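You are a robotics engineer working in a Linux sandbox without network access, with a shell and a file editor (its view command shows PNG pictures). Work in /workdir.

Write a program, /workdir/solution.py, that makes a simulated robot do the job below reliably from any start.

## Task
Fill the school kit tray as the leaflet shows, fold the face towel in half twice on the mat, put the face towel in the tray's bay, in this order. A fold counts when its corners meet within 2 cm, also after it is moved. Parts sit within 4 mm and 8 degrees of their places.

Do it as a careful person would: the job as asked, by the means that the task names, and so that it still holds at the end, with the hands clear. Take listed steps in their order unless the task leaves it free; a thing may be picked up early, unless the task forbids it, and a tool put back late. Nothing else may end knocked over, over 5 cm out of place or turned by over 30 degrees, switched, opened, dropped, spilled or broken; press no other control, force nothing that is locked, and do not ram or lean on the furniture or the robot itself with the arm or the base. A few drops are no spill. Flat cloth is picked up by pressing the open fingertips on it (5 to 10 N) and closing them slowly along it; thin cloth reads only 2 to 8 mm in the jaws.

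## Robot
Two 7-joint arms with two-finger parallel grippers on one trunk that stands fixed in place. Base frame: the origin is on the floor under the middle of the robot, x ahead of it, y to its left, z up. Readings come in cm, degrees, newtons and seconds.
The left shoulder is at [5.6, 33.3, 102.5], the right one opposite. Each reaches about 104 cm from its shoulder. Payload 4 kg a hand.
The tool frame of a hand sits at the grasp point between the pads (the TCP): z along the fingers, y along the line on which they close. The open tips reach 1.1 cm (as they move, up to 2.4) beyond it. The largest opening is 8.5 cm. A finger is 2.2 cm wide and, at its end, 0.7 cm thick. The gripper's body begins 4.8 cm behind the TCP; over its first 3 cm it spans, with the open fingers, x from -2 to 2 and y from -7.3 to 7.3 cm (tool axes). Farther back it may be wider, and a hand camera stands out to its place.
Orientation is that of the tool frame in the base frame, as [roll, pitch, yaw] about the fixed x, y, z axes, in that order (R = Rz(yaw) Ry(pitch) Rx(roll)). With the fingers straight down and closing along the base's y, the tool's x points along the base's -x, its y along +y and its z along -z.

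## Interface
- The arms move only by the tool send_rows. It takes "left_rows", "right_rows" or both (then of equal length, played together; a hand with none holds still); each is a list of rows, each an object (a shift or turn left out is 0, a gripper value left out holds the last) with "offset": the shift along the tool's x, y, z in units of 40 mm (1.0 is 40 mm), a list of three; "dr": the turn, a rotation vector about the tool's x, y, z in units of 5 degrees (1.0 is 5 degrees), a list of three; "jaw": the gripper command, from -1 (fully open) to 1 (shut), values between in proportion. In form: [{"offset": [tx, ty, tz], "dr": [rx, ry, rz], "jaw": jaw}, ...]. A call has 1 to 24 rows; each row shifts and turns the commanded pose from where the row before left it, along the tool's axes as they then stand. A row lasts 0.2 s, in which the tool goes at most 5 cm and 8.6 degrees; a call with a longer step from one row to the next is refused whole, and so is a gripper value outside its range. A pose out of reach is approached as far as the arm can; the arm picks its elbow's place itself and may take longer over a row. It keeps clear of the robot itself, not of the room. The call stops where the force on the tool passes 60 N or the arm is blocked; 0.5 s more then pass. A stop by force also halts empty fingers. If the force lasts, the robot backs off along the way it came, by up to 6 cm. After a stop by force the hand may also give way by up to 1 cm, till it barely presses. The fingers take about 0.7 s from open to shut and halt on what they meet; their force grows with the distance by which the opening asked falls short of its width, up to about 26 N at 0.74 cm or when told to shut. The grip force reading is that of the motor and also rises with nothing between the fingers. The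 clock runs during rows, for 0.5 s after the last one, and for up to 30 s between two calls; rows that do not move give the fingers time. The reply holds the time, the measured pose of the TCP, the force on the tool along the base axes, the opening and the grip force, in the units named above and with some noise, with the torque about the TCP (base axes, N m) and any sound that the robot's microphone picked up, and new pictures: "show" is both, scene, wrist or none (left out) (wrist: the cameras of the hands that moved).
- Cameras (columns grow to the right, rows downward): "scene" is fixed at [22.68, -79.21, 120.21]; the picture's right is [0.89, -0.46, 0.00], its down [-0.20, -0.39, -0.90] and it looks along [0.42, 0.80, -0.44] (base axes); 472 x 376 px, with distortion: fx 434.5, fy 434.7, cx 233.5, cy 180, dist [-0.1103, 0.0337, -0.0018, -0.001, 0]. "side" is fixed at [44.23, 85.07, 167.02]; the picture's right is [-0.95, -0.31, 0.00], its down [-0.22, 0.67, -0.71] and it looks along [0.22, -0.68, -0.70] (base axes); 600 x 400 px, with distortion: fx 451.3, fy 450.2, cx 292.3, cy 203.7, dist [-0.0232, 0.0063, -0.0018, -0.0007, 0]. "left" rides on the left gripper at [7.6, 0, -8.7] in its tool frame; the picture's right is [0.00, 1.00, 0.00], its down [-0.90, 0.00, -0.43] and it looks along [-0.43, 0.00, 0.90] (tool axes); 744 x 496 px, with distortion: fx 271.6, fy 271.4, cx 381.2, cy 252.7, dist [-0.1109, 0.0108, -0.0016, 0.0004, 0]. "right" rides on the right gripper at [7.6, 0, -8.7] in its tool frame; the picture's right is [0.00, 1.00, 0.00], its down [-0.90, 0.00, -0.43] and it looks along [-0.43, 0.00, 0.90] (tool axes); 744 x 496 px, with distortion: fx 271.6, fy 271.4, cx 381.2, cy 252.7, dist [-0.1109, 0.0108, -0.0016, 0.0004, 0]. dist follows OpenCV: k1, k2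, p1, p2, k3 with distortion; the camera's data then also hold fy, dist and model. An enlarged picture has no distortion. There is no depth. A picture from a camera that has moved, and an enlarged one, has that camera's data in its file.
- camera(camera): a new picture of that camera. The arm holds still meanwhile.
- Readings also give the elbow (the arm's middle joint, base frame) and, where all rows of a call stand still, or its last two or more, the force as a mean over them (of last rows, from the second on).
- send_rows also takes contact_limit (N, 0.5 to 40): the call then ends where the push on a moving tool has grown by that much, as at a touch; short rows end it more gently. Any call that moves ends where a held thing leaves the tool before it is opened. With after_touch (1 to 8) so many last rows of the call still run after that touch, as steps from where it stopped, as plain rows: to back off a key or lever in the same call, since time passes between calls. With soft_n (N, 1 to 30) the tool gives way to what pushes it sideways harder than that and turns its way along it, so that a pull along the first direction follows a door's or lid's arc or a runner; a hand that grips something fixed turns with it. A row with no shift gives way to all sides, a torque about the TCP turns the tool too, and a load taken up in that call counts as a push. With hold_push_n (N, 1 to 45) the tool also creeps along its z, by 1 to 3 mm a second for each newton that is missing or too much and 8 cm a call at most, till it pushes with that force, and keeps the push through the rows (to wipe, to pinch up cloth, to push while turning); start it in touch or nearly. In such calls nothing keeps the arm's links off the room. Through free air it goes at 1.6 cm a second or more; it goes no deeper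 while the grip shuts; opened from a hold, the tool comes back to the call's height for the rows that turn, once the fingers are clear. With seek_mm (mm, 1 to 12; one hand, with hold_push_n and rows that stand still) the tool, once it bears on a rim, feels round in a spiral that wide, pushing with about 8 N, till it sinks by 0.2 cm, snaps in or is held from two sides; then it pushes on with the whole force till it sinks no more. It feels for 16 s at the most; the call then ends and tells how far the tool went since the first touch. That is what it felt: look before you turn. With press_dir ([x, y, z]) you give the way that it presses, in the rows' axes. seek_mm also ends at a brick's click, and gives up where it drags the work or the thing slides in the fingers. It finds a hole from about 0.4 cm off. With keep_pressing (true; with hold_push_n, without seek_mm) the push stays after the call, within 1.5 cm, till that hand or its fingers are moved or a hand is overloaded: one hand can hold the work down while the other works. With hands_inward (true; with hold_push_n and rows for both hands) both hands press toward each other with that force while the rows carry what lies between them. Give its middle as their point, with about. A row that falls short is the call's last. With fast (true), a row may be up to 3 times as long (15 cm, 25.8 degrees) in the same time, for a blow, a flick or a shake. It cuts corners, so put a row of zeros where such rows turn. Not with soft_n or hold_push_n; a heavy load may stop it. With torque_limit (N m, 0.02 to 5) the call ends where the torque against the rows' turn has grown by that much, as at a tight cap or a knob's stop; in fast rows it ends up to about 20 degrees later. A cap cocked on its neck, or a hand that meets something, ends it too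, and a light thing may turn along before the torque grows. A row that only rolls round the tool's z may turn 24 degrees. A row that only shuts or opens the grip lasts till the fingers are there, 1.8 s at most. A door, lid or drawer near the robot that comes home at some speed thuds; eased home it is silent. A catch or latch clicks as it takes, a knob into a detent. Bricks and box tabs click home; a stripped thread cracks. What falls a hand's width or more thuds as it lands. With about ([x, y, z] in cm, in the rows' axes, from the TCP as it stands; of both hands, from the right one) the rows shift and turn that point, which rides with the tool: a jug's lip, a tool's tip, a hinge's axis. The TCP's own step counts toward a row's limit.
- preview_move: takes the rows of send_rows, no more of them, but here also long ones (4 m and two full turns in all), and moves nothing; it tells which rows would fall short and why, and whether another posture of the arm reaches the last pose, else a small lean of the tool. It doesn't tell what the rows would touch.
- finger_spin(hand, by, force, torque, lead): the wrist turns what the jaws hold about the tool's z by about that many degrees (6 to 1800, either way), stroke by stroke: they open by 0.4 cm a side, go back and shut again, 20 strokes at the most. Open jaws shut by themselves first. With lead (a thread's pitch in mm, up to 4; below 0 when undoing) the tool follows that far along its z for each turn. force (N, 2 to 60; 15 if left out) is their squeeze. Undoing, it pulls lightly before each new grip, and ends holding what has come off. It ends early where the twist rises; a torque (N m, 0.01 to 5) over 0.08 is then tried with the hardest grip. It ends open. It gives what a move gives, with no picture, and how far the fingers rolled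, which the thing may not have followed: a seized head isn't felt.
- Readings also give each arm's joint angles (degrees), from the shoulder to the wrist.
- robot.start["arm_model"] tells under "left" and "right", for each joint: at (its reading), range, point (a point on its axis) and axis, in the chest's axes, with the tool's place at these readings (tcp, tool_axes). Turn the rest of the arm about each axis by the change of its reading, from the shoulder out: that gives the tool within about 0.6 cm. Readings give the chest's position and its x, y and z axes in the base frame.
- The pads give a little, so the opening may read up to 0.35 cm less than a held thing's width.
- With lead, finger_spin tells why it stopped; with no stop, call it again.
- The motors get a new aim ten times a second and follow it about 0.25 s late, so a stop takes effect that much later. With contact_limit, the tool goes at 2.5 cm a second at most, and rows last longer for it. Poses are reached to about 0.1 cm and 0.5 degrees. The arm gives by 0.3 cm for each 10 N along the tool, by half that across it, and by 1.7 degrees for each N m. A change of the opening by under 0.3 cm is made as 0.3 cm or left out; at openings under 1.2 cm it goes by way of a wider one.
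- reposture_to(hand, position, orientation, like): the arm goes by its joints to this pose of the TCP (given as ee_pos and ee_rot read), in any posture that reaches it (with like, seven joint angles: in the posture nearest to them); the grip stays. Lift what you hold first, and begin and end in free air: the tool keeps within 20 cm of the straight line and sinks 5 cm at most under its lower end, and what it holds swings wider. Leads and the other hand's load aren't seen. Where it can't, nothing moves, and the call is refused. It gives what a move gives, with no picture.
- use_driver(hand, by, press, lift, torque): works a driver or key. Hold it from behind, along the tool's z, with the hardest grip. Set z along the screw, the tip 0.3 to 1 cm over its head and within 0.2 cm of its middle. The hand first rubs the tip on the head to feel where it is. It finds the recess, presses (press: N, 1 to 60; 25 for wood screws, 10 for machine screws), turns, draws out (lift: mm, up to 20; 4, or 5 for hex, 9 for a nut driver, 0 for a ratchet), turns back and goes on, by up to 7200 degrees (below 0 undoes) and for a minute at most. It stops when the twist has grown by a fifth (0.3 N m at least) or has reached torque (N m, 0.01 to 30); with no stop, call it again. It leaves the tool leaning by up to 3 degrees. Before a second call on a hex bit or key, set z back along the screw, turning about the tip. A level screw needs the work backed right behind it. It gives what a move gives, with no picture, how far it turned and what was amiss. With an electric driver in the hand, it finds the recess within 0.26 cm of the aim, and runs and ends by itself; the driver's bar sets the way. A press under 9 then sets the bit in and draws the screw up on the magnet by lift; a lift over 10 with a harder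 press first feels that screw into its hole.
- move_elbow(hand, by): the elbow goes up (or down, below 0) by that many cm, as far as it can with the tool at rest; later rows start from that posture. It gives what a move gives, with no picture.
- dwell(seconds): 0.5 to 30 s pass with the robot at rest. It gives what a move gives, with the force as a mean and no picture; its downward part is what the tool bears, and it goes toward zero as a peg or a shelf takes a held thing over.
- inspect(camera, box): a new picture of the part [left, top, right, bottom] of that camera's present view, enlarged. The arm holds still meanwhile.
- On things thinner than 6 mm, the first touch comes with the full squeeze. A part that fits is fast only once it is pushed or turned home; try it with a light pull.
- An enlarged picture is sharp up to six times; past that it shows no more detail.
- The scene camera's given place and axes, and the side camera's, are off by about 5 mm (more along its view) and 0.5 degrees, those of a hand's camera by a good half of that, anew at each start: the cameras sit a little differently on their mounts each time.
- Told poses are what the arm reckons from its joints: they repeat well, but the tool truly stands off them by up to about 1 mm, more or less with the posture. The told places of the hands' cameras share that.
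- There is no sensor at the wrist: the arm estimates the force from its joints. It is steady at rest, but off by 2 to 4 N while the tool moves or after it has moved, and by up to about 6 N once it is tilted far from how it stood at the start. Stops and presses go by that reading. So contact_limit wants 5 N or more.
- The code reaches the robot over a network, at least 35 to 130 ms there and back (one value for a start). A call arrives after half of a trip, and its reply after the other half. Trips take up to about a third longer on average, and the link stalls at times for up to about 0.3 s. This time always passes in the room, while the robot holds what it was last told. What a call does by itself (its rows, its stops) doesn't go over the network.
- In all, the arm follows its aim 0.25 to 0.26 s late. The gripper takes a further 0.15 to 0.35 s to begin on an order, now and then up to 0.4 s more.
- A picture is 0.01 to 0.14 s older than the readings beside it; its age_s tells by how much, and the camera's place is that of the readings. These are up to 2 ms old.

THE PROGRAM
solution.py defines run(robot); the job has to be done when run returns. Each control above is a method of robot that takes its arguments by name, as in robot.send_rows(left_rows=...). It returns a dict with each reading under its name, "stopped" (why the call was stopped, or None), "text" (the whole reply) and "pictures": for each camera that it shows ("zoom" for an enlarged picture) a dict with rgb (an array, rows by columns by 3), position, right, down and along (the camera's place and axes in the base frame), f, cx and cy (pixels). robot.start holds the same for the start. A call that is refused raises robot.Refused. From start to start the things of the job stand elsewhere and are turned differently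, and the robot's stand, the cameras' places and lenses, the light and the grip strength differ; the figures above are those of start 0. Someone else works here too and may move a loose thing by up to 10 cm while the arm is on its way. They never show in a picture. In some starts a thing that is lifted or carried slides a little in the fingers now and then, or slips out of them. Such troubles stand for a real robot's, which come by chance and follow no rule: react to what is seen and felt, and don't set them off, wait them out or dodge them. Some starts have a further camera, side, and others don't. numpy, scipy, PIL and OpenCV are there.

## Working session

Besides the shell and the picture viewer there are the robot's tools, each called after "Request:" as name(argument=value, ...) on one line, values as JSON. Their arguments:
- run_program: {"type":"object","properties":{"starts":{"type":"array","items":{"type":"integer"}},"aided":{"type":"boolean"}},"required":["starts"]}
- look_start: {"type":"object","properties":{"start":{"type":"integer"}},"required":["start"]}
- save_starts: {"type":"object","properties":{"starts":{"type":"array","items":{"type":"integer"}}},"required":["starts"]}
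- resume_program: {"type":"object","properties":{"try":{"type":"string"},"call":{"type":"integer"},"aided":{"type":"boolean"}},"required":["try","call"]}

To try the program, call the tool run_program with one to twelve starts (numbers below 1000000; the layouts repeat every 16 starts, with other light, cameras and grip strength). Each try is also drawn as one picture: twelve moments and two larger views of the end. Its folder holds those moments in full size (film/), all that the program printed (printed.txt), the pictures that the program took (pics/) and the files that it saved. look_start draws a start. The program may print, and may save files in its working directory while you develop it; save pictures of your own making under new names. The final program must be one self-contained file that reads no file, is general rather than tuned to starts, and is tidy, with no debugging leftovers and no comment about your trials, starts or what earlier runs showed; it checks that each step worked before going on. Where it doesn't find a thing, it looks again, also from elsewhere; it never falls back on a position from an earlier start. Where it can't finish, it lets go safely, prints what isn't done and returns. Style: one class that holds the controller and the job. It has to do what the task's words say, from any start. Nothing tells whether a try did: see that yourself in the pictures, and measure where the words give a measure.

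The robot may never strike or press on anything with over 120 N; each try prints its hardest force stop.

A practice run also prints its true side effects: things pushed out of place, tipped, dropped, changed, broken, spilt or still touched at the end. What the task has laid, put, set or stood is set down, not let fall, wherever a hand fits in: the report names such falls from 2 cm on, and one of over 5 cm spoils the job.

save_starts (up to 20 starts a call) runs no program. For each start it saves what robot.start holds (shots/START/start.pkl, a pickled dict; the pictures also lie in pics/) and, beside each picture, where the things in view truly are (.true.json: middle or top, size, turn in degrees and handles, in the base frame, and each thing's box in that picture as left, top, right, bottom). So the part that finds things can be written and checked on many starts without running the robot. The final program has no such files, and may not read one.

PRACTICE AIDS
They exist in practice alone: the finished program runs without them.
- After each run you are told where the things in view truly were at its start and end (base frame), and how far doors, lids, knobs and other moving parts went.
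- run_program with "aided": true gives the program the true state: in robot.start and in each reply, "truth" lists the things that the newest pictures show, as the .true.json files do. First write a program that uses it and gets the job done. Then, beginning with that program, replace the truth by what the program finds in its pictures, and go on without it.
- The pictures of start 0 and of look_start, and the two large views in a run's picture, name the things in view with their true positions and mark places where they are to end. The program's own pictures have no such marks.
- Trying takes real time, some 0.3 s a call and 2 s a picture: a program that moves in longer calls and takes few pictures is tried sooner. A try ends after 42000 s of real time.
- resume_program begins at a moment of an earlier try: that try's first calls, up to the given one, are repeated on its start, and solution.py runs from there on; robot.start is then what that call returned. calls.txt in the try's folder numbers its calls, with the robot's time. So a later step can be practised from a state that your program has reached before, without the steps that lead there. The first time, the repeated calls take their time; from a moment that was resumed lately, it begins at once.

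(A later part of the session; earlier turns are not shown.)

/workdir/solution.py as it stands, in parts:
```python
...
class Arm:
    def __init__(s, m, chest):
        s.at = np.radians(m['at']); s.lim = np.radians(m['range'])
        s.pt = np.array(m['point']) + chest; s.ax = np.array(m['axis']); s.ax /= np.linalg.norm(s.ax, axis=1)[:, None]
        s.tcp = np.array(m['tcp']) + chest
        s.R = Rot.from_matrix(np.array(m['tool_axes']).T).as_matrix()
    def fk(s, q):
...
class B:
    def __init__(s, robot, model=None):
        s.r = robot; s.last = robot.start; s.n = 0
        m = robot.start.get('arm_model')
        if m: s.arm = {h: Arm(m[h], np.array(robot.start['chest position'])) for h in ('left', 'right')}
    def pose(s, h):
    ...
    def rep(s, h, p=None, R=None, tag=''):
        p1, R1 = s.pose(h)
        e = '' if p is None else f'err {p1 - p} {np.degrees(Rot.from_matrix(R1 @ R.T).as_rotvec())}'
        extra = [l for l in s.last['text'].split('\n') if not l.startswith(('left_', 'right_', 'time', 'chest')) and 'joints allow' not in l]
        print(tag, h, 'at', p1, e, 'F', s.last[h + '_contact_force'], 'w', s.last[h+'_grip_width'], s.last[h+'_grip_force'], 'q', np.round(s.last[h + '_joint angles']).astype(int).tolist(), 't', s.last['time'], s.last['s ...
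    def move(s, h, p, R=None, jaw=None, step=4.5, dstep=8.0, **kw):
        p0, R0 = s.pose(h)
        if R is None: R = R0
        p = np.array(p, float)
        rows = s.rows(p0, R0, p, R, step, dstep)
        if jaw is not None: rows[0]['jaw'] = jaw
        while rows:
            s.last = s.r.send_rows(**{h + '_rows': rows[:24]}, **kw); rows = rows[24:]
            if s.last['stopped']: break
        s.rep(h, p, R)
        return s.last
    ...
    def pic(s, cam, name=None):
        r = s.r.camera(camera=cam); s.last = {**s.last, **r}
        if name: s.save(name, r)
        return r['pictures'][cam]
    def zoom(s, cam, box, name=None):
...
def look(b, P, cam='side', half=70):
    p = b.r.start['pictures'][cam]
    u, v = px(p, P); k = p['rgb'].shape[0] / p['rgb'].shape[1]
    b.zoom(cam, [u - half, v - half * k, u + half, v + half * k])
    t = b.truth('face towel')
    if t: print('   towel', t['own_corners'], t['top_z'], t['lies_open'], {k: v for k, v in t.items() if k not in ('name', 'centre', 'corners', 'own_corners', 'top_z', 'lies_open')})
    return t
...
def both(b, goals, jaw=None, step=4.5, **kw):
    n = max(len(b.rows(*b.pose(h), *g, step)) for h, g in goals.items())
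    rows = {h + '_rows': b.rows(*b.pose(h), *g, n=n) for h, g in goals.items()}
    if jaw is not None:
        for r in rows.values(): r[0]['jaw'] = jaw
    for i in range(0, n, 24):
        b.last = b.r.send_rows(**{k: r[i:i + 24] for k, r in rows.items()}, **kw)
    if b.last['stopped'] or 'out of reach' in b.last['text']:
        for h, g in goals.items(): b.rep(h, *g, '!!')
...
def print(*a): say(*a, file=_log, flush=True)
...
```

View /workdir/start0/pics/000_side.png

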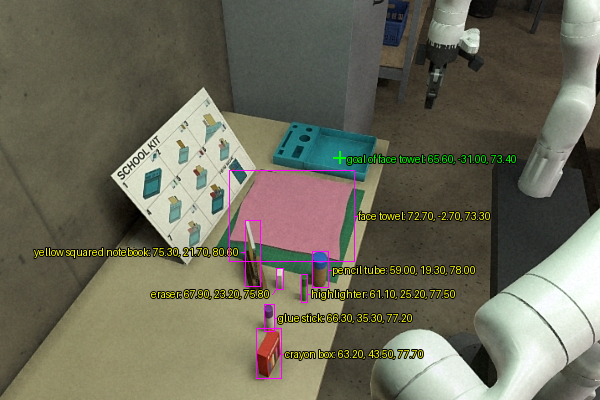

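```bash
cd /workdir; cat > core.py <<'E'
import numpy as np, cv2, pickle, time, builtins
from scipy.spatial.transform import Rotation as Rot
np.set_printoptions(suppress=True, precision=2, linewidth=200)
_log = open('log.txt', 'w')
def log(*a): builtins.print(*a, file=_log, flush=True)
UP = np.array([0., 0, 1]); TABLE = 73.0; WRIST = 30.95
HANDS = ('left', 'right')
def turn(axis, deg): return Rot.from_rotvec(np.radians(deg) * np.asarray(axis, float)).as_matrix()
def rz(deg): return turn(UP, deg)
def heading(v): return np.degrees(np.arctan2(v[1], v[0]))
def flat(v):
    v = np.array([v[0], v[1], 0.]); return v / np.linalg.norm(v)
def at(p, z): return np.array([p[0], p[1], z])
def wrap(a, period=360.): return (a + period / 2) % period - period / 2
def tool(az, lean=0.): return rz(az) @ turn([0, 1, 0], -lean) @ np.diag([1., -1, -1])
def jaw(w): return float(np.clip(1 - w / 4.25, -1, 1))
def tip(w): return 2.4 - 5.715 * (1 - np.sqrt(1 - ((w / 2 - .52) / 5.715) ** 2))
def tcp_for(contact, R, w):
    return contact - R[:, 2] * (tip(w) - .5) + R[:, 0] * .6 * np.clip(R[2, 0] * 4, -1, 1) + .5 * UP
def polyline(pts, step):
    pts = np.array(pts, float); d = np.r_[0, np.cumsum(np.linalg.norm(np.diff(pts[:, :3], axis=0), axis=1))]
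    ss = np.linspace(0, d[-1], int(d[-1] / step) + 2)[1:]
    return np.stack([np.interp(ss, d, c) for c in pts.T], 1)
class Core:
    def __init__(self, robot):
        self.robot = robot; self.state = dict(robot.start); self.ncall = 0
        self.shoulder = {'left': np.array([6, 33, 102.5]), 'right': np.array([6, -33, 102.5])}
    def call(self, control, **args):
        reply = getattr(self.robot, control)(**args); self.ncall += 1
        self.state.update(reply); return reply
    def pose(self, h):
        return np.array(self.state[h + '_ee_pos'], float), Rot.from_euler('xyz', self.state[h + '_ee_rot'], degrees=True).as_matrix()
    def width(self, h): return self.state[h + '_grip_width']
    def roll(self, h, p, R):
        d = flat(p - WRIST * R[:, 2] - self.shoulder[h]) @ R
        return np.degrees(np.arctan2(-d[1], d[0]))
    def between(self, h, a, b):
        (p0, R0), (p1, R1) = a, b
        n = np.cross(R0[:, 2], R1[:, 2]); swing = np.degrees(np.arctan2(np.linalg.norm(n), R0[:, 2] @ R1[:, 2])); n = n / max(np.linalg.norm(n), 1e-12)
        twist = heading((turn(n, swing) @ R0).T @ R1[:, 0]); want = self.roll(h, p1, R1) - self.roll(h, p0, R0)
        twist = want + wrap(twist - want)
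        return (lambda t: (p0 + t * (p1 - p0), turn(n, swing * t) @ R0 @ rz(twist * t))), np.linalg.norm(p1 - p0), np.hypot(swing, twist)
    def follow(self, paths, step=4.5, width=None, tag='', **opt):
        last = {h: self.pose(h) for h in paths}; rows = {h: [] for h in paths}
        for goals in zip(*paths.values()):
            legs = {h: self.between(h, last[h], g) for h, g in zip(paths, goals)}
            n = int(max(max(1, np.ceil(d / step), np.ceil(a / 8)) for _, d, a in legs.values()))
            for h, (leg, _, _) in legs.items():
                for i in range(1, n + 1):
                    (p0, R0), (p, R) = last[h], leg(i / n)
                    rows[h].append({'offset': ((p - p0) @ R0 / 4).tolist(), 'dr': (Rot.from_matrix(R0.T @ R).as_rotvec(degrees=True) / 5).tolist()})
                    last[h] = p, R
        if width is not None:
            for r in rows.values(): r[0]['jaw'] = jaw(width)
        for i in range(0, len(next(iter(rows.values()))), 24):
            r = self.call('send_rows', **{h + '_rows': v[i:i + 24] for h, v in rows.items()}, **opt)
            if r['stopped'] or 'out of reach' in r['text']: break
        for h in paths: self.rep(h, *last[h], tag)
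    def rep(self, h, p=None, R=None, tag=''):
        s = self.state; p1, R1 = self.pose(h)
        e = '' if p is None else f'err {p1 - p} {Rot.from_matrix(R1 @ R.T).as_rotvec(degrees=True)}'
        extra = [l for l in s['text'].split('\n') if not l.startswith(('left_', 'right_', 'time', 'chest')) and 'joints allow' not in l]
        log(self.ncall, tag, h, p1, e, 'F', s[h + '_contact_force'], 'w', s[h + '_grip_width'], 'q', np.round(s[h + '_joint angles']).astype(int).tolist(), 't', s['time'], s['stopped'] or '', *extra)
    def move(self, goals, **k): self.follow({h: [(np.array(p, float), R)] for h, (p, R) in goals.items()}, **k)
    def unwind(self):
        rows = {}
        for h in HANDS:
            m = self.robot.start['arm_model'][h]; j7 = self.state[h + '_joint angles'][6] * np.sign(np.dot(m['axis'][6], m['tool_axes'][2]))
            rows[h + '_rows'] = [{'dr': [0, 0, -j7 / 8 / 5]}] * 8
        self.call('send_rows', **rows)
        for h in HANDS: self.rep(h, tag='unwind')
    def truth(self, name): return next((t for t in self.state.get('truth', []) if t['name'] == name), None)
    def zoom(self, cam, P, half=70, name=None):
        p = self.robot.start['pictures'][cam]
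        if cam in HANDS:
            t, R = self.pose(cam); d = (np.array(P) - t) @ R - [7.6, 0, -8.7]; c = np.array([[0, 1, 0], [-.9, 0, -.43], [-.43, 0, .9]]) @ d
        else:
            d = np.array(P) - p['position']; c = np.array([d @ p['right'], d @ p['down'], d @ p['along']])
        n = c[:2] / c[2]; r2 = n @ n; n = n * (1 + p['dist'][0] * r2 + p['dist'][1] * r2 * r2)
        H, W = p['rgb'].shape[:2]; hv = half * H / W
        u = np.clip(p['cx'] + p['f'] * n[0], half, W - half); v = np.clip(p['cy'] + p['f'] * n[1], hv, H - hv)
        r = self.call('inspect', camera=cam, box=[int(u - half), int(v - hv), int(u + half), int(v + hv)])
        return r['pictures']['zoom']
    def towel(self, tag=''):
        t = self.truth('face towel'); log(self.ncall, tag, 'towel', t['own_corners'], t['top_z'], t['lies_open']); return np.array(t['own_corners'])
    def pinch(self, goals, w, F=7, n=4, top=.6):
        self.move({h: (tcp_for(at(c, TABLE + top + 3), R, w), R) for h, (c, R) in goals.items()}, width=w)
        self.move({h: (tcp_for(at(c, TABLE + top), R, w), R) for h, (c, R) in goals.items()})
        rows = [{}] * 3 + [{'jaw': jaw(x)} for x in np.linspace(w, 0, n + 1)[1:]]
        R = next(iter(goals.values()))[1]
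        self.call('send_rows', **{h + '_rows': rows for h in goals}, hold_push_n=F, press_dir=(-R[2]).tolist())
        for h in goals: self.rep(h, tag='pinch')
    def carry(self, pts, grips, step=1.8, tag=''):
        P = polyline(pts, step)
        self.follow({h: [(tcp_for(p + o, R, 0), R) for p in P] for h, (o, R) in grips.items()}, tag=tag)
    def release(self, hs, w=3, up=4):
        self.call('send_rows', **{h + '_rows': [{'jaw': jaw(w)}] for h in hs})
        self.move({h: (self.pose(h)[0] + up * UP, self.pose(h)[1]) for h in hs}, step=1.4)
def variant(robot):
    return {23.54: 0, 43.54: 1, 25.8: 2, 10.72: 3, 22.21: 4, 11.4: 5, 24.43: 6, -13.49: 7, 20.09: 8, 37.03: 9, 13.79: 10, 42.46: 11}[float(robot.start['pictures']['scene']['position'][0])]
E
cat > e1.py <<'E'
Z = lambda k: UP * (TABLE + k)
def fold1(b, mat, iv=1.2, iu=1.6, w=4.5, slack=.2, bias=1.1):
    C = b.towel('start')
    ev = flat(C[0] - C[1]); L = 30.2; eu = np.cross(ev, UP); az = heading(eu)
    sg = {'left': 1, 'right': -1}
    c0 = {'left': C[0] + iu * eu - iv * ev, 'right': C[1] + iu * eu + iv * ev}
    b.pinch({h: (c0[h], tool(az - 90 * sg[h], 10)) for h in sg}, w)
    grips = {h: (np.array([0, sg[h] * (L / 2 - iv + slack), 0]), tool(-90 * sg[h], 10)) for h in sg}
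    x0, y0, _ = (c0['left'] + c0['right']) / 2; y = mat[1]
    b.carry([[x0, y0, 73.2], [x0 + 2, y0, 80], [58, y, 97], [55, y, 103.5]], grips, 2.5)
    b.carry([[55, y, 103.5], [58, y, 101.5], [72, y, 86]], grips, 2)
    b.zoom('right', [58, y - 15, 73], 120)
    C = b.towel('half'); x1 = (C[2, 0] + C[3, 0]) / 2 + iu + bias; y1 = (C[2, 1] + C[3, 1]) / 2
    b.carry([[72, y, 86], [x1 + 6, y1, 81.5], [x1 + 1.5, y1, 77], [x1, y1, 74.5]], grips)
    b.release(sg)
    b.move({h: ([58, y + sg[h] * 16, 92], tool(0, 20)) for h in sg})
    b.call('camera', camera='left')
    C = b.towel('f1'); print('f1', (C[0] - C[3]).round(1), (C[1] - C[2]).round(1), end=' ')
    return C
def run(robot):
    b = Core(robot); t0 = time.time(); var = variant(robot); mat = np.array(b.truth('mat')['top'])
    b.unwind()
    C = fold1(b, mat)
    under, w = [(1, 4.5), (1, 6), (0, 4.5), (0, 6)][var % 4]; T = var // 4
    A = at((C[0] + C[3]) / 2, 0); B = at((C[1] + C[2]) / 2, 0)
    ev = flat(A - B); eu = np.cross(ev, UP); az = heading(eu); ins = w / 2 - .65
    X, Y = np.array([1., 0, 0]), np.array([0, 1., 0])
    if under:
        h = 'left'; b.move({'right': ([55, -30, 95], tool(0, 20))})
        c = A - ins * ev + 7.2 * eu
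        b.pinch({h: (c, tool(az, 15))}, w, top=1.1); g = {h: (0, tool(0, 15))}
        o = np.array([66, mat[1] + 4, 0])
        b.carry([c + Z(.5), c - 2 * ev + Z(7), o + Z(24), o + 3 * Y + Z(30)], g, 2.5)
        b.carry([o + 3 * Y + Z(30), o + Z(28), o - 14 * Y + Z(13)], g, 2)
        b.call('camera', camera=h)
        C = b.towel('half'); e = at((C[2] + C[1]) / 2, 0) - (ins + 1.1) * Y + 7.2 * X
        b.carry([o - 14 * Y + Z(13), e - 6 * Y + Z(9), e - 1.5 * Y + Z(5), e + Z(2.3)], g)
    else:
        h = 'right'; b.move({'left': ([55, 40, 95], tool(0, 20))})
        c = B + ins * ev + 7.2 * eu
        b.pinch({h: (c, tool(az, 20))}, w, top=1.1); g = {h: (0, tool(az, 20))}
        b.carry([c + Z(.5), c + .5 * ev + Z(5), c + 6 * ev + Z(10.5), c + 12 * ev + Z(12.5)], g)
        b.call('camera', camera=h)
        C = b.towel('half'); e = at((C[0] + C[3]) / 2, 0) - (2 * ins + 1) * ev + 7.2 * eu
        g = {h: (0, tool(az, 30))}
        b.carry([c + 12 * ev + Z(12.5), e - 6 * ev + Z(9), e - 1.5 * ev + Z(5), e + Z(2.5)], g)
    b.release([h], 3.5)
    b.move({'left': ([55, 35, 95], tool(0, 20)), 'right': ([60, e[1] - 8, 90], tool(0, 25))})
    b.call('camera', camera='right')
    C = b.towel('f2'); b.zoom('right', C.mean(0), 70); print('| var', var, 'f2', (C - C[2]).round(1)[[0, 1, 3]].tolist(), end=' ')
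    if under: ev, eu, az = Y, X, 0
    K = at(C.mean(0), 0); mid = K + 7.2 * eu - 7.0 * ev
    bay = at(b.truth("tray's bay")['top'], 0); w = 6.5; d = 7.0 - (w / 2 - .8)
    out = ev if T == 2 else -ev; oy = Y if T == 2 else -Y
    g0 = mid + out * d; h = 'right'; ln = 30 if T == 2 else 20
    b.pinch({h: (g0, tool(az, ln))}, w, top=2.0, F=9, n=6); g = {h: (0, tool(0, 20))}
    b.call('camera', camera='right'); b.towel('pinched')
    if T == 0:
        b.carry([g0 + Z(1), g0 - 1 * Y + Z(7), bay + 4 * Y + Z(8), bay - (d - 3) * Y + Z(4), bay - (d - 1.5) * Y + Z(1.3), bay - (d + .5) * Y + Z(1.3)], g)
    else:
        b.carry([g0 + Z(1), g0 - 2 * out + Z(8), g0 - 7 * out + Z(18), bay - 8 * oy + Z(18), bay - 7.5 * oy + Z(13), bay + (d - 4) * oy + Z(4), bay + (d - 2) * oy + Z(1.3), bay + (d + .5) * oy + Z(1.3)], g)
    b.call('camera', camera='right'); b.towel('laid')
    b.release([h], 5, 6)
    b.move({'right': ([60, bay[1], 92], tool(0, 20))})
    b.call('camera', camera='right')
    C = b.towel('end'); print('T', T, (C - C[2]).round(1)[[0, 1, 3]].tolist(), round(time.time() - t0))
E
cat core.py e1.py > solution.py
```

```text
(no output)
```

Request:
run_program(starts=[5,21,37,53,69,85,101,117,133,149,165,181], aided=true)

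```text
start 5: the program ran to its end; ended at 76 s after 35 calls; force stops 0; side effects: none; picture: runs/011_start5/film.png
truly, at the start (base frame, cm): crayon box middle [75.2, 49.1, 77.7], turned -162.0 degrees; yellow squared notebook middle [70.4, 36.2, 80.6], turned -109.0 degrees; eraser middle [61.9, 45.5, 75.8], turned -98.0 degrees; pencil tube middle [59.9, 54.2, 78.0], turned 66.0 degrees; glue stick middle [66.1, 44.6, 77.2], turned -92.0 degrees; highlighter middle [69.6, 49.3, 77.5], turned -86.0 degrees; face towel middle [71.3, 8.2, 73.3], its own corners [[55.7, 24.0, 73.3], [55.6, -6.3, 73.4], [86.0, -6.9, 73.3], [86.0, 23.3, 73.6]], 100% lying open; mat top [71.6, 10.5, 73.0], turned -90.0 degrees; tray's bay top [65.6, -21.0, 73.4], turned -90.0 degrees; kit tray middle [70.6, -21.0, 74.7], turned -90.0 degrees; tall riser middle [18.0, 95.5, 79.0], turned 0.0 degrees; purple notebook pack middle [17.5, 103.5, 83.9], turned 0.0 degrees; tall riser middle [4.0, 95.5, 79.0], turned 0.0 degrees; blue notebook pack middle [17.5, 109.5, 83.9], turned 0.0 degrees
truly, at the end (base frame, cm): crayon box middle [75.2, 49.1, 77.7], turned -162.0 degrees; yellow squared notebook middle [70.4, 36.2, 80.6], turned -109.0 degrees; eraser middle [61.9, 45.5, 75.8], turned -98.0 degrees; pencil tube middle [59.9, 54.2, 78.0], turned 66.0 degrees; glue stick middle [66.1, 44.6, 77.2], turned -92.0 degrees; highlighter middle [69.6, 49.3, 77.5], turned -86.0 degrees; face towel middle [64.5, -22.3, 75.0], its own corners [[57.8, -15.4, 75.3], [58.9, -15.9, 73.7], [58.4, -14.4, 74.2], [59.6, -13.8, 74.7]], 23% lying open; mat top [71.6, 10.5, 73.0], turned -90.0 degrees; tray's bay top [65.6, -21.0, 73.4], turned -90.0 degrees; kit tray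 middle [70.6, -21.0, 74.7], turned -90.0 degrees; notebook stand middle [70.4, 36.2, 74.6], turned -109.0 degrees
truly, parts that move: left steel cupboard door turns from 0 (shut) to 105 (open) degrees: 0 at the start, 0 to 0 on the way, 0 at the end
f1 [ 0.  -1.2  0.7] [ 0.6 -0.2  1.5] | var 0 f2 [[0.0, -0.7, 1.3], [0.9, -1.5, -0.3], [1.4, 0.4, 0.4]] T 0 [[-0.6, -1.0, 1.1], [0.5, -1.5, -0.5], [1.2, 0.6, 0.5]] 734

start 21: the program ran to its end; ended at 68 s after 35 calls; force stops 0; side effects: none; picture: runs/011_start21/film.png
truly, at the start (base frame, cm): crayon box middle [75.2, 49.1, 77.7], turned -162.0 degrees; yellow squared notebook middle [70.4, 36.2, 80.6], turned -109.0 degrees; eraser middle [61.9, 45.5, 75.8], turned -98.0 degrees; pencil tube middle [59.9, 54.2, 78.0], turned 66.0 degrees; glue stick middle [66.1, 44.6, 77.2], turned -92.0 degrees; highlighter middle [69.6, 49.3, 77.5], turned -86.0 degrees; face towel middle [71.3, 8.2, 73.3], its own corners [[55.7, 24.0, 73.3], [55.6, -6.3, 73.4], [86.0, -6.9, 73.3], [86.0, 23.3, 73.6]], 100% lying open; mat top [71.6, 10.5, 73.0], turned -90.0 degrees; tray's bay top [65.6, -21.0, 73.4], turned -90.0 degrees; notebook stand middle [70.4, 36.2, 74.6], turned -109.0 degrees
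truly, at the end (base frame, cm): crayon box middle [75.2, 49.1, 77.7], turned -162.0 degrees; yellow squared notebook middle [70.4, 36.2, 80.6], turned -109.0 degrees; eraser middle [61.9, 45.5, 75.8], turned -98.0 degrees; pencil tube middle [59.9, 54.2, 78.0], turned 66.0 degrees; glue stick middle [66.1, 44.6, 77.2], turned -92.0 degrees; highlighter middle [69.6, 49.3, 77.5], turned -86.0 degrees; face towel middle [64.3, -18.3, 75.2], its own corners [[56.3, -17.8, 75.0], [57.7, -8.9, 76.4], [56.5, -9.3, 77.1], [58.3, -15.1, 75.2]], 31% lying open; mat top [71.6, 10.5, 73.0], turned -90.0 degrees; tray's bay top [65.6, -21.0, 73.4], turned -90.0 degrees; kit tray middle [70.6, -21.0, 74.7], turned -90.0 degrees; notebook stand middle [70.4, 36.2, 74.6], turned -109.0 degrees
truly, parts that move: left steel cupboard door turns from 0 (shut) to 105 (open) degrees: 0 at the start, 0 to 0 on the way, 0 at the end
f1 [-1.1 -1.2  0.4] [ 0.3 -0.1  1.5] | var 1 f2 [[0.2, -2.4, 2.3], [0.6, -1.6, 0.1], [3.2, -2.1, 1.6]] T 0 [[-0.2, -8.5, -2.1], [1.2, 0.4, -0.7], [1.8, -5.8, -1.9]] 620

start 37: the program ran to its end; ended at 72 s after 34 calls; force stops 0; side effects: none; picture: runs/011_start37/film.png
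truly, at the start (base frame, cm): crayon box middle [75.2, 49.1, 77.7], turned -162.0 degrees; yellow squared notebook middle [70.4, 36.2, 80.6], turned -109.0 degrees; eraser middle [61.9, 45.5, 75.8], turned -98.0 degrees; pencil tube middle [59.9, 54.2, 78.0], turned 66.0 degrees; glue stick middle [66.1, 44.6, 77.2], turned -92.0 degrees; highlighter middle [69.6, 49.3, 77.5], turned -86.0 degrees; face towel middle [71.3, 8.2, 73.3], its own corners [[55.7, 24.0, 73.3], [55.6, -6.3, 73.4], [86.0, -6.9, 73.3], [86.0, 23.3, 73.6]], 100% lying open; mat top [71.6, 10.5, 73.0], turned -90.0 degrees; tray's bay top [65.6, -21.0, 73.4], turned -90.0 degrees; notebook stand middle [70.4, 36.2, 74.6], turned -109.0 degrees; kit tray middle [70.6, -21.0, 74.7], turned -90.0 degrees
truly, at the end (base frame, cm): crayon box middle [75.2, 49.1, 77.7], turned -162.0 degrees; yellow squared notebook middle [70.4, 36.2, 80.6], turned -109.0 degrees; eraser middle [61.9, 45.5, 75.8], turned -98.0 degrees; pencil tube middle [59.9, 54.2, 78.0], turned 66.0 degrees; glue stick middle [66.1, 44.6, 77.2], turned -92.0 degrees; highlighter middle [69.6, 49.3, 77.5], turned -86.0 degrees; face towel middle [65.4, -21.2, 74.8], its own corners [[58.3, -13.1, 74.1], [58.7, -14.4, 74.7], [58.8, -18.0, 75.7], [60.5, -11.7, 74.7]], 27% lying open; mat top [71.6, 10.5, 73.0], turned -90.0 degrees; tray's bay top [65.6, -21.0, 73.4], turned -90.0 degrees; kit tray middle [70.6, -21.0, 74.7], turned -90.0 degrees; notebook stand middle [70.4, 36.2, 74.6], turned -109.0 degrees
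truly, parts that move: left steel cupboard door turns from 0 (shut) to 105 (open) degrees: 0 at the start, 0 to 0 on the way, 0 at the end
f1 [-1.3 -1.3  0.3] [ 1.2 -0.6  1.4] | var 2 f2 [[-0.7, 4.2, -1.7], [-0.5, 3.4, -1.0], [0.6, 5.6, -2.0]] T 0 [[-0.5, 4.9, -1.6], [-0.1, 3.6, -1.0], [1.7, 6.3, -1.0]] 676

start 53: the program ran to its end; ended at 60 s after 34 calls; force stops 0; side effects: none; picture: runs/011_start53/film.png
truly, at the start (base frame, cm): crayon box middle [75.2, 49.1, 77.7], turned -162.0 degrees; yellow squared notebook middle [70.4, 36.2, 80.6], turned -109.0 degrees; eraser middle [61.9, 45.5, 75.8], turned -98.0 degrees; pencil tube middle [59.9, 54.2, 78.0], turned 66.0 degrees; glue stick middle [66.1, 44.6, 77.2], turned -92.0 degrees; highlighter middle [69.6, 49.3, 77.5], turned -86.0 degrees; face towel middle [71.3, 8.2, 73.3], its own corners [[55.7, 24.0, 73.3], [55.6, -6.3, 73.4], [86.0, -6.9, 73.3], [86.0, 23.3, 73.6]], 100% lying open; mat top [71.6, 10.5, 73.0], turned -90.0 degrees; tray's bay top [65.6, -21.0, 73.4], turned -90.0 degrees; tall riser middle [18.0, 95.5, 79.0], turned 0.0 degrees
truly, at the end (base frame, cm): crayon box middle [75.2, 49.1, 77.7], turned -162.0 degrees; yellow squared notebook middle [70.4, 36.2, 80.6], turned -109.0 degrees; eraser middle [61.9, 45.5, 75.8], turned -98.0 degrees; pencil tube middle [59.9, 54.2, 78.0], turned 66.0 degrees; glue stick middle [66.1, 44.6, 77.2], turned -92.0 degrees; highlighter middle [69.6, 49.3, 77.5], turned -86.0 degrees; face towel middle [65.6, -21.2, 74.8], its own corners [[58.4, -14.3, 74.0], [58.3, -14.1, 74.6], [57.1, -17.2, 75.5], [59.5, -12.7, 73.7]], 26% lying open; mat top [71.6, 10.5, 73.0], turned -90.0 degrees; tray's bay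 top [65.6, -21.0, 73.4], turned -90.0 degrees; kit tray middle [70.6, -21.0, 74.7], turned -90.0 degrees; notebook stand middle [70.4, 36.2, 74.6], turned -109.0 degrees
truly, parts that move: left steel cupboard door turns from 0 (shut) to 105 (open) degrees: 0 at the start, 0 to 0 on the way, 0 at the end
f1 [-0.7 -1.1  0.5] [ 1.3 -0.4  1.5] | var 3 f2 [[0.6, 1.3, -1.5], [0.6, 2.2, -0.9], [1.5, 2.5, -2.0]] T 0 [[1.3, 2.9, -1.5], [1.2, 3.1, -0.9], [2.4, 4.5, -1.8]] 588

start 69: the program ran to its end; ended at 74 s after 36 calls; force stops 0; side effects: none; picture: runs/011_start69/film.png
truly, at the start (base frame, cm): crayon box middle [75.2, 49.1, 77.7], turned -162.0 degrees; yellow squared notebook middle [70.4, 36.2, 80.6], turned -109.0 degrees; eraser middle [61.9, 45.5, 75.8], turned -98.0 degrees; pencil tube middle [59.9, 54.2, 78.0], turned 66.0 degrees; glue stick middle [66.1, 44.6, 77.2], turned -92.0 degrees; highlighter middle [69.6, 49.3, 77.5], turned -86.0 degrees; face towel middle [71.3, 8.2, 73.3], its own corners [[55.7, 24.0, 73.3], [55.6, -6.3, 73.4], [86.0, -6.9, 73.3], [86.0, 23.3, 73.6]], 100% lying open; mat top [71.6, 10.5, 73.0], turned -90.0 degrees; tray's bay top [65.6, -21.0, 73.4], turned -90.0 degrees; tall riser middle [18.0, 95.5, 79.0], turned 0.0 degrees; purple notebook pack middle [17.5, 103.5, 83.9], turned 0.0 degrees; tall riser middle [4.0, 95.5, 79.0], turned 0.0 degrees; blue notebook pack middle [17.5, 109.5, 83.9], turned 0.0 degrees; kit tray middle [70.6, -21.0, 74.7], turned -90.0 degrees; red notebook pack middle [4.5, 103.5, 83.9], turned 0.0 degrees
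truly, at the end (base frame, cm): crayon box middle [75.2, 49.1, 77.7], turned -162.0 degrees; yellow squared notebook middle [70.4, 36.2, 80.6], turned -109.0 degrees; eraser middle [61.9, 45.5, 75.8], turned -98.0 degrees; pencil tube middle [59.9, 54.2, 78.0], turned 66.0 degrees; glue stick middle [66.1, 44.6, 77.2], turned -92.0 degrees; highlighter middle [69.6, 49.3, 77.5], turned -86.0 degrees; face towel middle [67.4, -16.7, 75.3], its own corners [[60.9, -13.1, 77.2], [58.9, -11.7, 75.4], [73.9, -1.6, 73.3], [56.3, -17.8, 75.1]], 32% lying open; mat top [71.6, 10.5, 73.0], turned -90.0 degrees; tray's bay top [65.6, -21.0, 73.4], turned -90.0 degrees; kit tray middle [70.6, -21.0, 74.7], turned -90.0 degrees; notebook stand middle [70.4, 36.2, 74.6], turned -109.0 degrees
truly, parts that move: left steel cupboard door turns from 0 (shut) to 105 (open) degrees: 0 at the start, 0 to 0 on the way, 0 at the end
f1 [-0.5 -0.7  0.5] [1.  0.2 1.5] | var 4 f2 [[-2.9, -2.9, 1.0], [-5.9, -3.6, 0.0], [-7.6, -11.6, 2.3]] T 1 [[-13.0, -11.5, 3.9], [-15.0, -10.1, 2.1], [-17.6, -16.2, 1.8]] 627

start 85: the program ran to its end; ended at 77 s after 36 calls; force stops 0; side effects: none; picture: runs/011_start85/film.png
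truly, at the start (base frame, cm): crayon box middle [75.2, 49.1, 77.7], turned -162.0 degrees; yellow squared notebook middle [70.4, 36.2, 80.6], turned -109.0 degrees; eraser middle [61.9, 45.5, 75.8], turned -98.0 degrees; pencil tube middle [59.9, 54.2, 78.0], turned 66.0 degrees; glue stick middle [66.1, 44.6, 77.2], turned -92.0 degrees; highlighter middle [69.6, 49.3, 77.5], turned -86.0 degrees; face towel middle [71.3, 8.2, 73.3], its own corners [[55.7, 24.0, 73.3], [55.6, -6.3, 73.4], [86.0, -6.9, 73.3], [86.0, 23.3, 73.6]], 100% lying open; mat top [71.6, 10.5, 73.0], turned -90.0 degrees; tray's bay top [65.6, -21.0, 73.4], turned -90.0 degrees; tall riser middle [18.0, 95.5, 79.0], turned 0.0 degrees; purple notebook pack middle [17.5, 103.5, 83.9], turned 0.0 degrees; tall riser middle [4.0, 95.5, 79.0], turned 0.0 degrees; blue notebook pack middle [17.5, 109.5, 83.9], turned 0.0 degrees; red notebook pack middle [4.5, 103.5, 83.9], turned 0.0 degrees
truly, at the end (base frame, cm): crayon box middle [75.2, 49.1, 77.7], turned -162.0 degrees; yellow squared notebook middle [70.4, 36.2, 80.6], turned -109.0 degrees; eraser middle [61.9, 45.5, 75.8], turned -98.0 degrees; pencil tube middle [59.9, 54.2, 78.0], turned 66.0 degrees; glue stick middle [66.1, 44.6, 77.2], turned -92.0 degrees; highlighter middle [69.6, 49.3, 77.5], turned -86.0 degrees; face towel middle [65.3, -21.1, 75.1], its own corners [[58.9, -15.1, 74.1], [60.4, -15.2, 73.7], [60.7, -13.5, 74.1], [61.4, -13.0, 74.6]], 23% lying open; mat top [71.6, 10.5, 73.0], turned -90.0 degrees; tray's bay top [65.6, -21.0, 73.4], turned -90.0 degrees; kit tray middle [70.6, -21.0, 74.7], turned -90.0 degrees; notebook stand middle [70.4, 36.2, 74.6], turned -109.0 degrees
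truly, parts that move: left steel cupboard door turns from 0 (shut) to 105 (open) degrees: 0 at the start, 0 to 0 on the way, 0 at the end
f1 [-1.8 -1.1  0. ] [0.  0.  1.5] | var 5 f2 [[0.0, -1.0, 1.7], [0.4, -1.0, -0.5], [3.0, -0.4, 0.5]] T 1 [[-1.8, -1.6, 0.0], [-0.3, -1.7, -0.4], [0.7, 0.5, 0.5]] 679

start 101: the program ran to its end; ended at 68 s after 35 calls; force stops 0; side effects: none; picture: runs/011_start101/film.png
truly, at the start (base frame, cm): crayon box middle [75.2, 49.1, 77.7], turned -162.0 degrees; yellow squared notebook middle [70.4, 36.2, 80.6], turned -109.0 degrees; eraser middle [61.9, 45.5, 75.8], turned -98.0 degrees; pencil tube middle [59.9, 54.2, 78.0], turned 66.0 degrees; glue stick middle [66.1, 44.6, 77.2], turned -92.0 degrees; highlighter middle [69.6, 49.3, 77.5], turned -86.0 degrees; face towel middle [71.3, 8.2, 73.3], its own corners [[55.7, 24.0, 73.3], [55.6, -6.3, 73.4], [86.0, -6.9, 73.3], [86.0, 23.3, 73.6]], 100% lying open; mat top [71.6, 10.5, 73.0], turned -90.0 degrees; tray's bay top [65.6, -21.0, 73.4], turned -90.0 degrees; tall riser middle [18.0, 95.5, 79.0], turned 0.0 degrees; purple notebook pack middle [17.5, 103.5, 83.9], turned 0.0 degrees
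truly, at the end (base frame, cm): crayon box middle [75.2, 49.1, 77.7], turned -162.0 degrees; yellow squared notebook middle [70.4, 36.2, 80.6], turned -109.0 degrees; eraser middle [61.9, 45.5, 75.8], turned -98.0 degrees; pencil tube middle [59.9, 54.2, 78.0], turned 66.0 degrees; glue stick middle [66.1, 44.6, 77.2], turned -92.0 degrees; highlighter middle [69.6, 49.3, 77.5], turned -86.0 degrees; face towel middle [66.0, -21.8, 74.9], its own corners [[57.9, -15.4, 73.7], [59.0, -14.1, 74.6], [57.6, -17.1, 74.8], [62.6, -13.1, 73.7]], 26% lying open; mat top [71.6, 10.5, 73.0], turned -90.0 degrees; tray's bay top [65.6, -21.0, 73.4], turned -90.0 degrees; kit tray middle [70.6, -21.0, 74.7], turned -90.0 degrees; notebook stand middle [70.4, 36.2, 74.6], turned -109.0 degrees
truly, parts that move: left steel cupboard door turns from 0 (shut) to 105 (open) degrees: 0 at the start, 0 to 0 on the way, 0 at the end
f1 [-0.8  0.2  0.3] [0.5 0.5 0.7] | var 6 f2 [[-0.6, 1.2, -1.6], [0.4, 2.1, -0.7], [0.5, 1.4, -2.0]] T 1 [[0.3, 1.7, -1.1], [1.4, 3.0, -0.2], [5.0, 4.0, -1.1]] 631

start 117: the program ran to its end; ended at 76 s after 35 calls; force stops 0; side effects: none; picture: runs/011_start117/film.png
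truly, at the start (base frame, cm): crayon box middle [75.2, 49.1, 77.7], turned -162.0 degrees; yellow squared notebook middle [70.4, 36.2, 80.6], turned -109.0 degrees; eraser middle [61.9, 45.5, 75.8], turned -98.0 degrees; pencil tube middle [59.9, 54.2, 78.0], turned 66.0 degrees; glue stick middle [66.1, 44.6, 77.2], turned -92.0 degrees; highlighter middle [69.6, 49.3, 77.5], turned -86.0 degrees; face towel middle [71.3, 8.2, 73.3], its own corners [[55.7, 24.0, 73.3], [55.6, -6.3, 73.4], [86.0, -6.9, 73.3], [86.0, 23.3, 73.6]], 100% lying open; mat top [71.6, 10.5, 73.0], turned -90.0 degrees; tray's bay top [65.6, -21.0, 73.4], turned -90.0 degrees; kit tray middle [70.6, -21.0, 74.7], turned -90.0 degrees; tall riser middle [18.0, 95.5, 79.0], turned 0.0 degrees
truly, at the end (base frame, cm): crayon box middle [75.2, 49.1, 77.7], turned -162.0 degrees; yellow squared notebook middle [70.4, 36.2, 80.6], turned -109.0 degrees; eraser middle [61.9, 45.5, 75.8], turned -98.0 degrees; pencil tube middle [59.9, 54.2, 78.0], turned 66.0 degrees; glue stick middle [66.1, 44.6, 77.2], turned -92.0 degrees; highlighter middle [69.6, 49.3, 77.5], turned -86.0 degrees; face towel middle [66.4, -20.8, 75.1], its own corners [[58.7, -14.1, 73.7], [59.6, -12.7, 74.3], [59.0, -15.3, 75.0], [62.8, -16.1, 73.6]], 25% lying open; mat top [71.6, 10.5, 73.0], turned -90.0 degrees; tray's bay top [65.6, -21.0, 73.4], turned -90.0 degrees; kit tray middle [70.6, -21.0, 74.7], turned -90.0 degrees; notebook stand middle [70.4, 36.2, 74.6], turned -109.0 degrees
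truly, parts that move: left steel cupboard door turns from 0 (shut) to 105 (open) degrees: 0 at the start, 0 to 0 on the way, 0 at the end
f1 [-1.5 -0.7  0.1] [-0.4  0.5  1.6] | var 7 f2 [[-0.3, 1.5, -1.9], [0.0, 2.1, -1.2], [1.2, 2.2, -2.0]] T 1 [[-0.3, 1.2, -1.3], [0.6, 2.6, -0.7], [3.8, -0.8, -1.4]] 716

start 133: the program ran to its end; ended at 75 s after 36 calls; force stops 0; side effects: none; picture: runs/011_start133/film.png
truly, at the start (base frame, cm): crayon box middle [75.2, 49.1, 77.7], turned -162.0 degrees; yellow squared notebook middle [70.4, 36.2, 80.6], turned -109.0 degrees; eraser middle [61.9, 45.5, 75.8], turned -98.0 degrees; pencil tube middle [59.9, 54.2, 78.0], turned 66.0 degrees; glue stick middle [66.1, 44.6, 77.2], turned -92.0 degrees; highlighter middle [69.6, 49.3, 77.5], turned -86.0 degrees; face towel middle [71.3, 8.2, 73.3], its own corners [[55.7, 24.0, 73.3], [55.6, -6.3, 73.4], [86.0, -6.9, 73.3], [86.0, 23.3, 73.6]], 100% lying open; mat top [71.6, 10.5, 73.0], turned -90.0 degrees; tray's bay top [65.6, -21.0, 73.4], turned -90.0 degrees; kit tray middle [70.6, -21.0, 74.7], turned -90.0 degrees; tall riser middle [18.0, 95.5, 79.0], turned 0.0 degrees
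truly, at the end (base frame, cm): crayon box middle [75.2, 49.1, 77.7], turned -162.0 degrees; yellow squared notebook middle [70.4, 36.2, 80.6], turned -109.0 degrees; eraser middle [61.9, 45.5, 75.8], turned -98.0 degrees; pencil tube middle [59.9, 54.2, 78.0], turned 66.0 degrees; glue stick middle [66.1, 44.6, 77.2], turned -92.0 degrees; highlighter middle [69.6, 49.3, 77.5], turned -86.0 degrees; face towel middle [64.6, -20.5, 75.1], its own corners [[58.7, -12.4, 74.6], [59.5, -16.5, 73.7], [60.0, -11.7, 73.7], [59.8, -11.8, 74.2]], 24% lying open; mat top [71.6, 10.5, 73.0], turned -90.0 degrees; tray's bay top [65.6, -21.0, 73.4], turned -90.0 degrees; kit tray middle [70.6, -21.0, 74.7], turned -90.0 degrees; notebook stand middle [70.4, 36.2, 74.6], turned -109.0 degrees
truly, parts that move: left steel cupboard door turns from 0 (shut) to 105 (open) degrees: 0 at the start, 0 to 0 on the way, 0 at the end
f1 [ 0.2 -1.1  0.7] [ 1.3 -0.1  1.5] | var 8 f2 [[0.7, -0.7, 1.4], [2.0, -1.4, 0.0], [1.7, -0.1, 0.8]] T 2 [[-1.3, -0.7, 0.9], [-0.5, -4.8, 0.0], [-0.2, -0.1, 0.5]] 670

start 149: the program ran to its end; ended at 73 s after 36 calls; force stops 0; side effects: none; picture: runs/011_start149/film.png
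truly, at the start (base frame, cm): crayon box middle [75.2, 49.1, 77.7], turned -162.0 degrees; yellow squared notebook middle [70.4, 36.2, 80.6], turned -109.0 degrees; eraser middle [61.9, 45.5, 75.8], turned -98.0 degrees; pencil tube middle [59.9, 54.2, 78.0], turned 66.0 degrees; glue stick middle [66.1, 44.6, 77.2], turned -92.0 degrees; highlighter middle [69.6, 49.3, 77.5], turned -86.0 degrees; face towel middle [71.3, 8.2, 73.3], its own corners [[55.7, 24.0, 73.3], [55.6, -6.3, 73.4], [86.0, -6.9, 73.3], [86.0, 23.3, 73.6]], 100% lying open; mat top [71.6, 10.5, 73.0], turned -90.0 degrees; tray's bay top [65.6, -21.0, 73.4], turned -90.0 degrees; notebook stand middle [70.4, 36.2, 74.6], turned -109.0 degrees; kit tray middle [70.6, -21.0, 74.7], turned -90.0 degrees
truly, at the end (base frame, cm): crayon box middle [75.2, 49.1, 77.7], turned -162.0 degrees; yellow squared notebook middle [70.4, 36.2, 80.6], turned -109.0 degrees; eraser middle [61.9, 45.5, 75.8], turned -98.0 degrees; pencil tube middle [59.9, 54.2, 78.0], turned 66.0 degrees; glue stick middle [66.1, 44.6, 77.2], turned -92.0 degrees; highlighter middle [69.6, 49.3, 77.5], turned -86.0 degrees; face towel middle [64.3, -21.8, 75.3], its own corners [[58.1, -13.0, 73.7], [64.9, -22.1, 73.7], [65.7, -21.3, 73.7], [60.2, -16.1, 73.8]], 26% lying open; mat top [71.6, 10.5, 73.0], turned -90.0 degrees; tray's bay top [65.6, -21.0, 73.4], turned -90.0 degrees; kit tray middle [70.6, -21.0, 74.7], turned -90.0 degrees; notebook stand middle [70.4, 36.2, 74.6], turned -109.0 degrees
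truly, parts that move: left steel cupboard door turns from 0 (shut) to 105 (open) degrees: 0 at the start, 0 to 0 on the way, 0 at the end
f1 [-0.2 -1.5  0.6] [ 1.2 -0.4  1.5] | var 9 f2 [[0.3, -1.5, 1.2], [0.6, -2.0, -0.4], [3.4, -4.3, 1.3]] T 2 [[-7.6, 8.3, 0.0], [-0.8, -0.8, 0.0], [-5.5, 5.2, 0.1]] 677

start 165: the program ran to its end; ended at 68 s after 35 calls; force stops 0; side effects: none; picture: runs/011_start165/film.png
truly, at the start (base frame, cm): crayon box middle [75.2, 49.1, 77.7], turned -162.0 degrees; yellow squared notebook middle [70.4, 36.2, 80.6], turned -109.0 degrees; eraser middle [61.9, 45.5, 75.8], turned -98.0 degrees; pencil tube middle [59.9, 54.2, 78.0], turned 66.0 degrees; glue stick middle [66.1, 44.6, 77.2], turned -92.0 degrees; highlighter middle [69.6, 49.3, 77.5], turned -86.0 degrees; face towel middle [71.3, 8.2, 73.3], its own corners [[55.7, 24.0, 73.3], [55.6, -6.3, 73.4], [86.0, -6.9, 73.3], [86.0, 23.3, 73.6]], 100% lying open; mat top [71.6, 10.5, 73.0], turned -90.0 degrees; tray's bay top [65.6, -21.0, 73.4], turned -90.0 degrees; kit tray middle [70.6, -21.0, 74.7], turned -90.0 degrees; tall riser middle [18.0, 95.5, 79.0], turned 0.0 degrees
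truly, at the end (base frame, cm): crayon box middle [75.2, 49.1, 77.7], turned -162.0 degrees; yellow squared notebook middle [70.4, 36.2, 80.6], turned -109.0 degrees; eraser middle [61.9, 45.5, 75.8], turned -98.0 degrees; pencil tube middle [59.9, 54.2, 78.0], turned 66.0 degrees; glue stick middle [66.1, 44.6, 77.2], turned -92.0 degrees; highlighter middle [69.6, 49.3, 77.5], turned -86.0 degrees; face towel middle [65.5, -21.3, 75.0], its own corners [[58.6, -12.3, 73.7], [58.3, -11.7, 74.2], [58.5, -14.0, 75.0], [68.3, -20.4, 73.7]], 28% lying open; mat top [71.6, 10.5, 73.0], turned -90.0 degrees; tray's bay top [65.6, -21.0, 73.4], turned -90.0 degrees; kit tray middle [70.6, -21.0, 74.7], turned -90.0 degrees; notebook stand middle [70.4, 36.2, 74.6], turned -109.0 degrees
f1 [-1.3 -0.9  0.3] [-0.2  0.2  1.6] | var 10 f2 [[-1.4, 0.7, -1.7], [-1.0, 1.7, -1.0], [0.1, 1.6, -2.0]] T 2 [[0.1, 1.7, -1.3], [-0.2, 2.3, -0.8], [9.8, -6.4, -1.3]] 605

start 181: the program ran to its end; ended at 68 s after 35 calls; force stops 0; side effects: none; picture: runs/011_start181/film.png
truly, at the start (base frame, cm): crayon box middle [75.2, 49.1, 77.7], turned -162.0 degrees; yellow squared notebook middle [70.4, 36.2, 80.6], turned -109.0 degrees; eraser middle [61.9, 45.5, 75.8], turned -98.0 degrees; pencil tube middle [59.9, 54.2, 78.0], turned 66.0 degrees; glue stick middle [66.1, 44.6, 77.2], turned -92.0 degrees; highlighter middle [69.6, 49.3, 77.5], turned -86.0 degrees; face towel middle [71.3, 8.2, 73.3], its own corners [[55.7, 24.0, 73.3], [55.6, -6.3, 73.4], [86.0, -6.9, 73.3], [86.0, 23.3, 73.6]], 100% lying open; mat top [71.6, 10.5, 73.0], turned -90.0 degrees; tray's bay top [65.6, -21.0, 73.4], turned -90.0 degrees; notebook stand middle [70.4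, 36.2, 74.6], turned -109.0 degrees
truly, at the end (base frame, cm): crayon box middle [75.2, 49.1, 77.7], turned -162.0 degrees; yellow squared notebook middle [70.4, 36.2, 80.6], turned -109.0 degrees; eraser middle [61.9, 45.5, 75.8], turned -98.0 degrees; pencil tube middle [59.9, 54.2, 78.0], turned 66.0 degrees; glue stick middle [66.1, 44.6, 77.2], turned -92.0 degrees; highlighter middle [69.6, 49.3, 77.5], turned -86.0 degrees; face towel middle [65.2, -21.0, 74.9], its own corners [[59.0, -12.7, 73.7], [60.2, -11.9, 74.3], [59.2, -13.7, 76.0], [62.3, -15.9, 73.7]], 26% lying open; mat top [71.6, 10.5, 73.0], turned -90.0 degrees; tray's bay top [65.6, -21.0, 73.4], turned -90.0 degrees; kit tray middle [70.6, -21.0, 74.7], turned -90.0 degrees; notebook stand middle [70.4, 36.2, 74.6], turned -109.0 degrees
f1 [-0.8 -0.6  0.5] [ 0.  -0.1  0.7] | var 11 f2 [[-0.5, 0.5, -1.4], [0.7, 1.9, -0.6], [0.4, 1.1, -1.9]] T 2 [[-0.2, 1.0, -2.3], [1.0, 1.8, -1.7], [3.1, -2.2, -2.3]] 678
```

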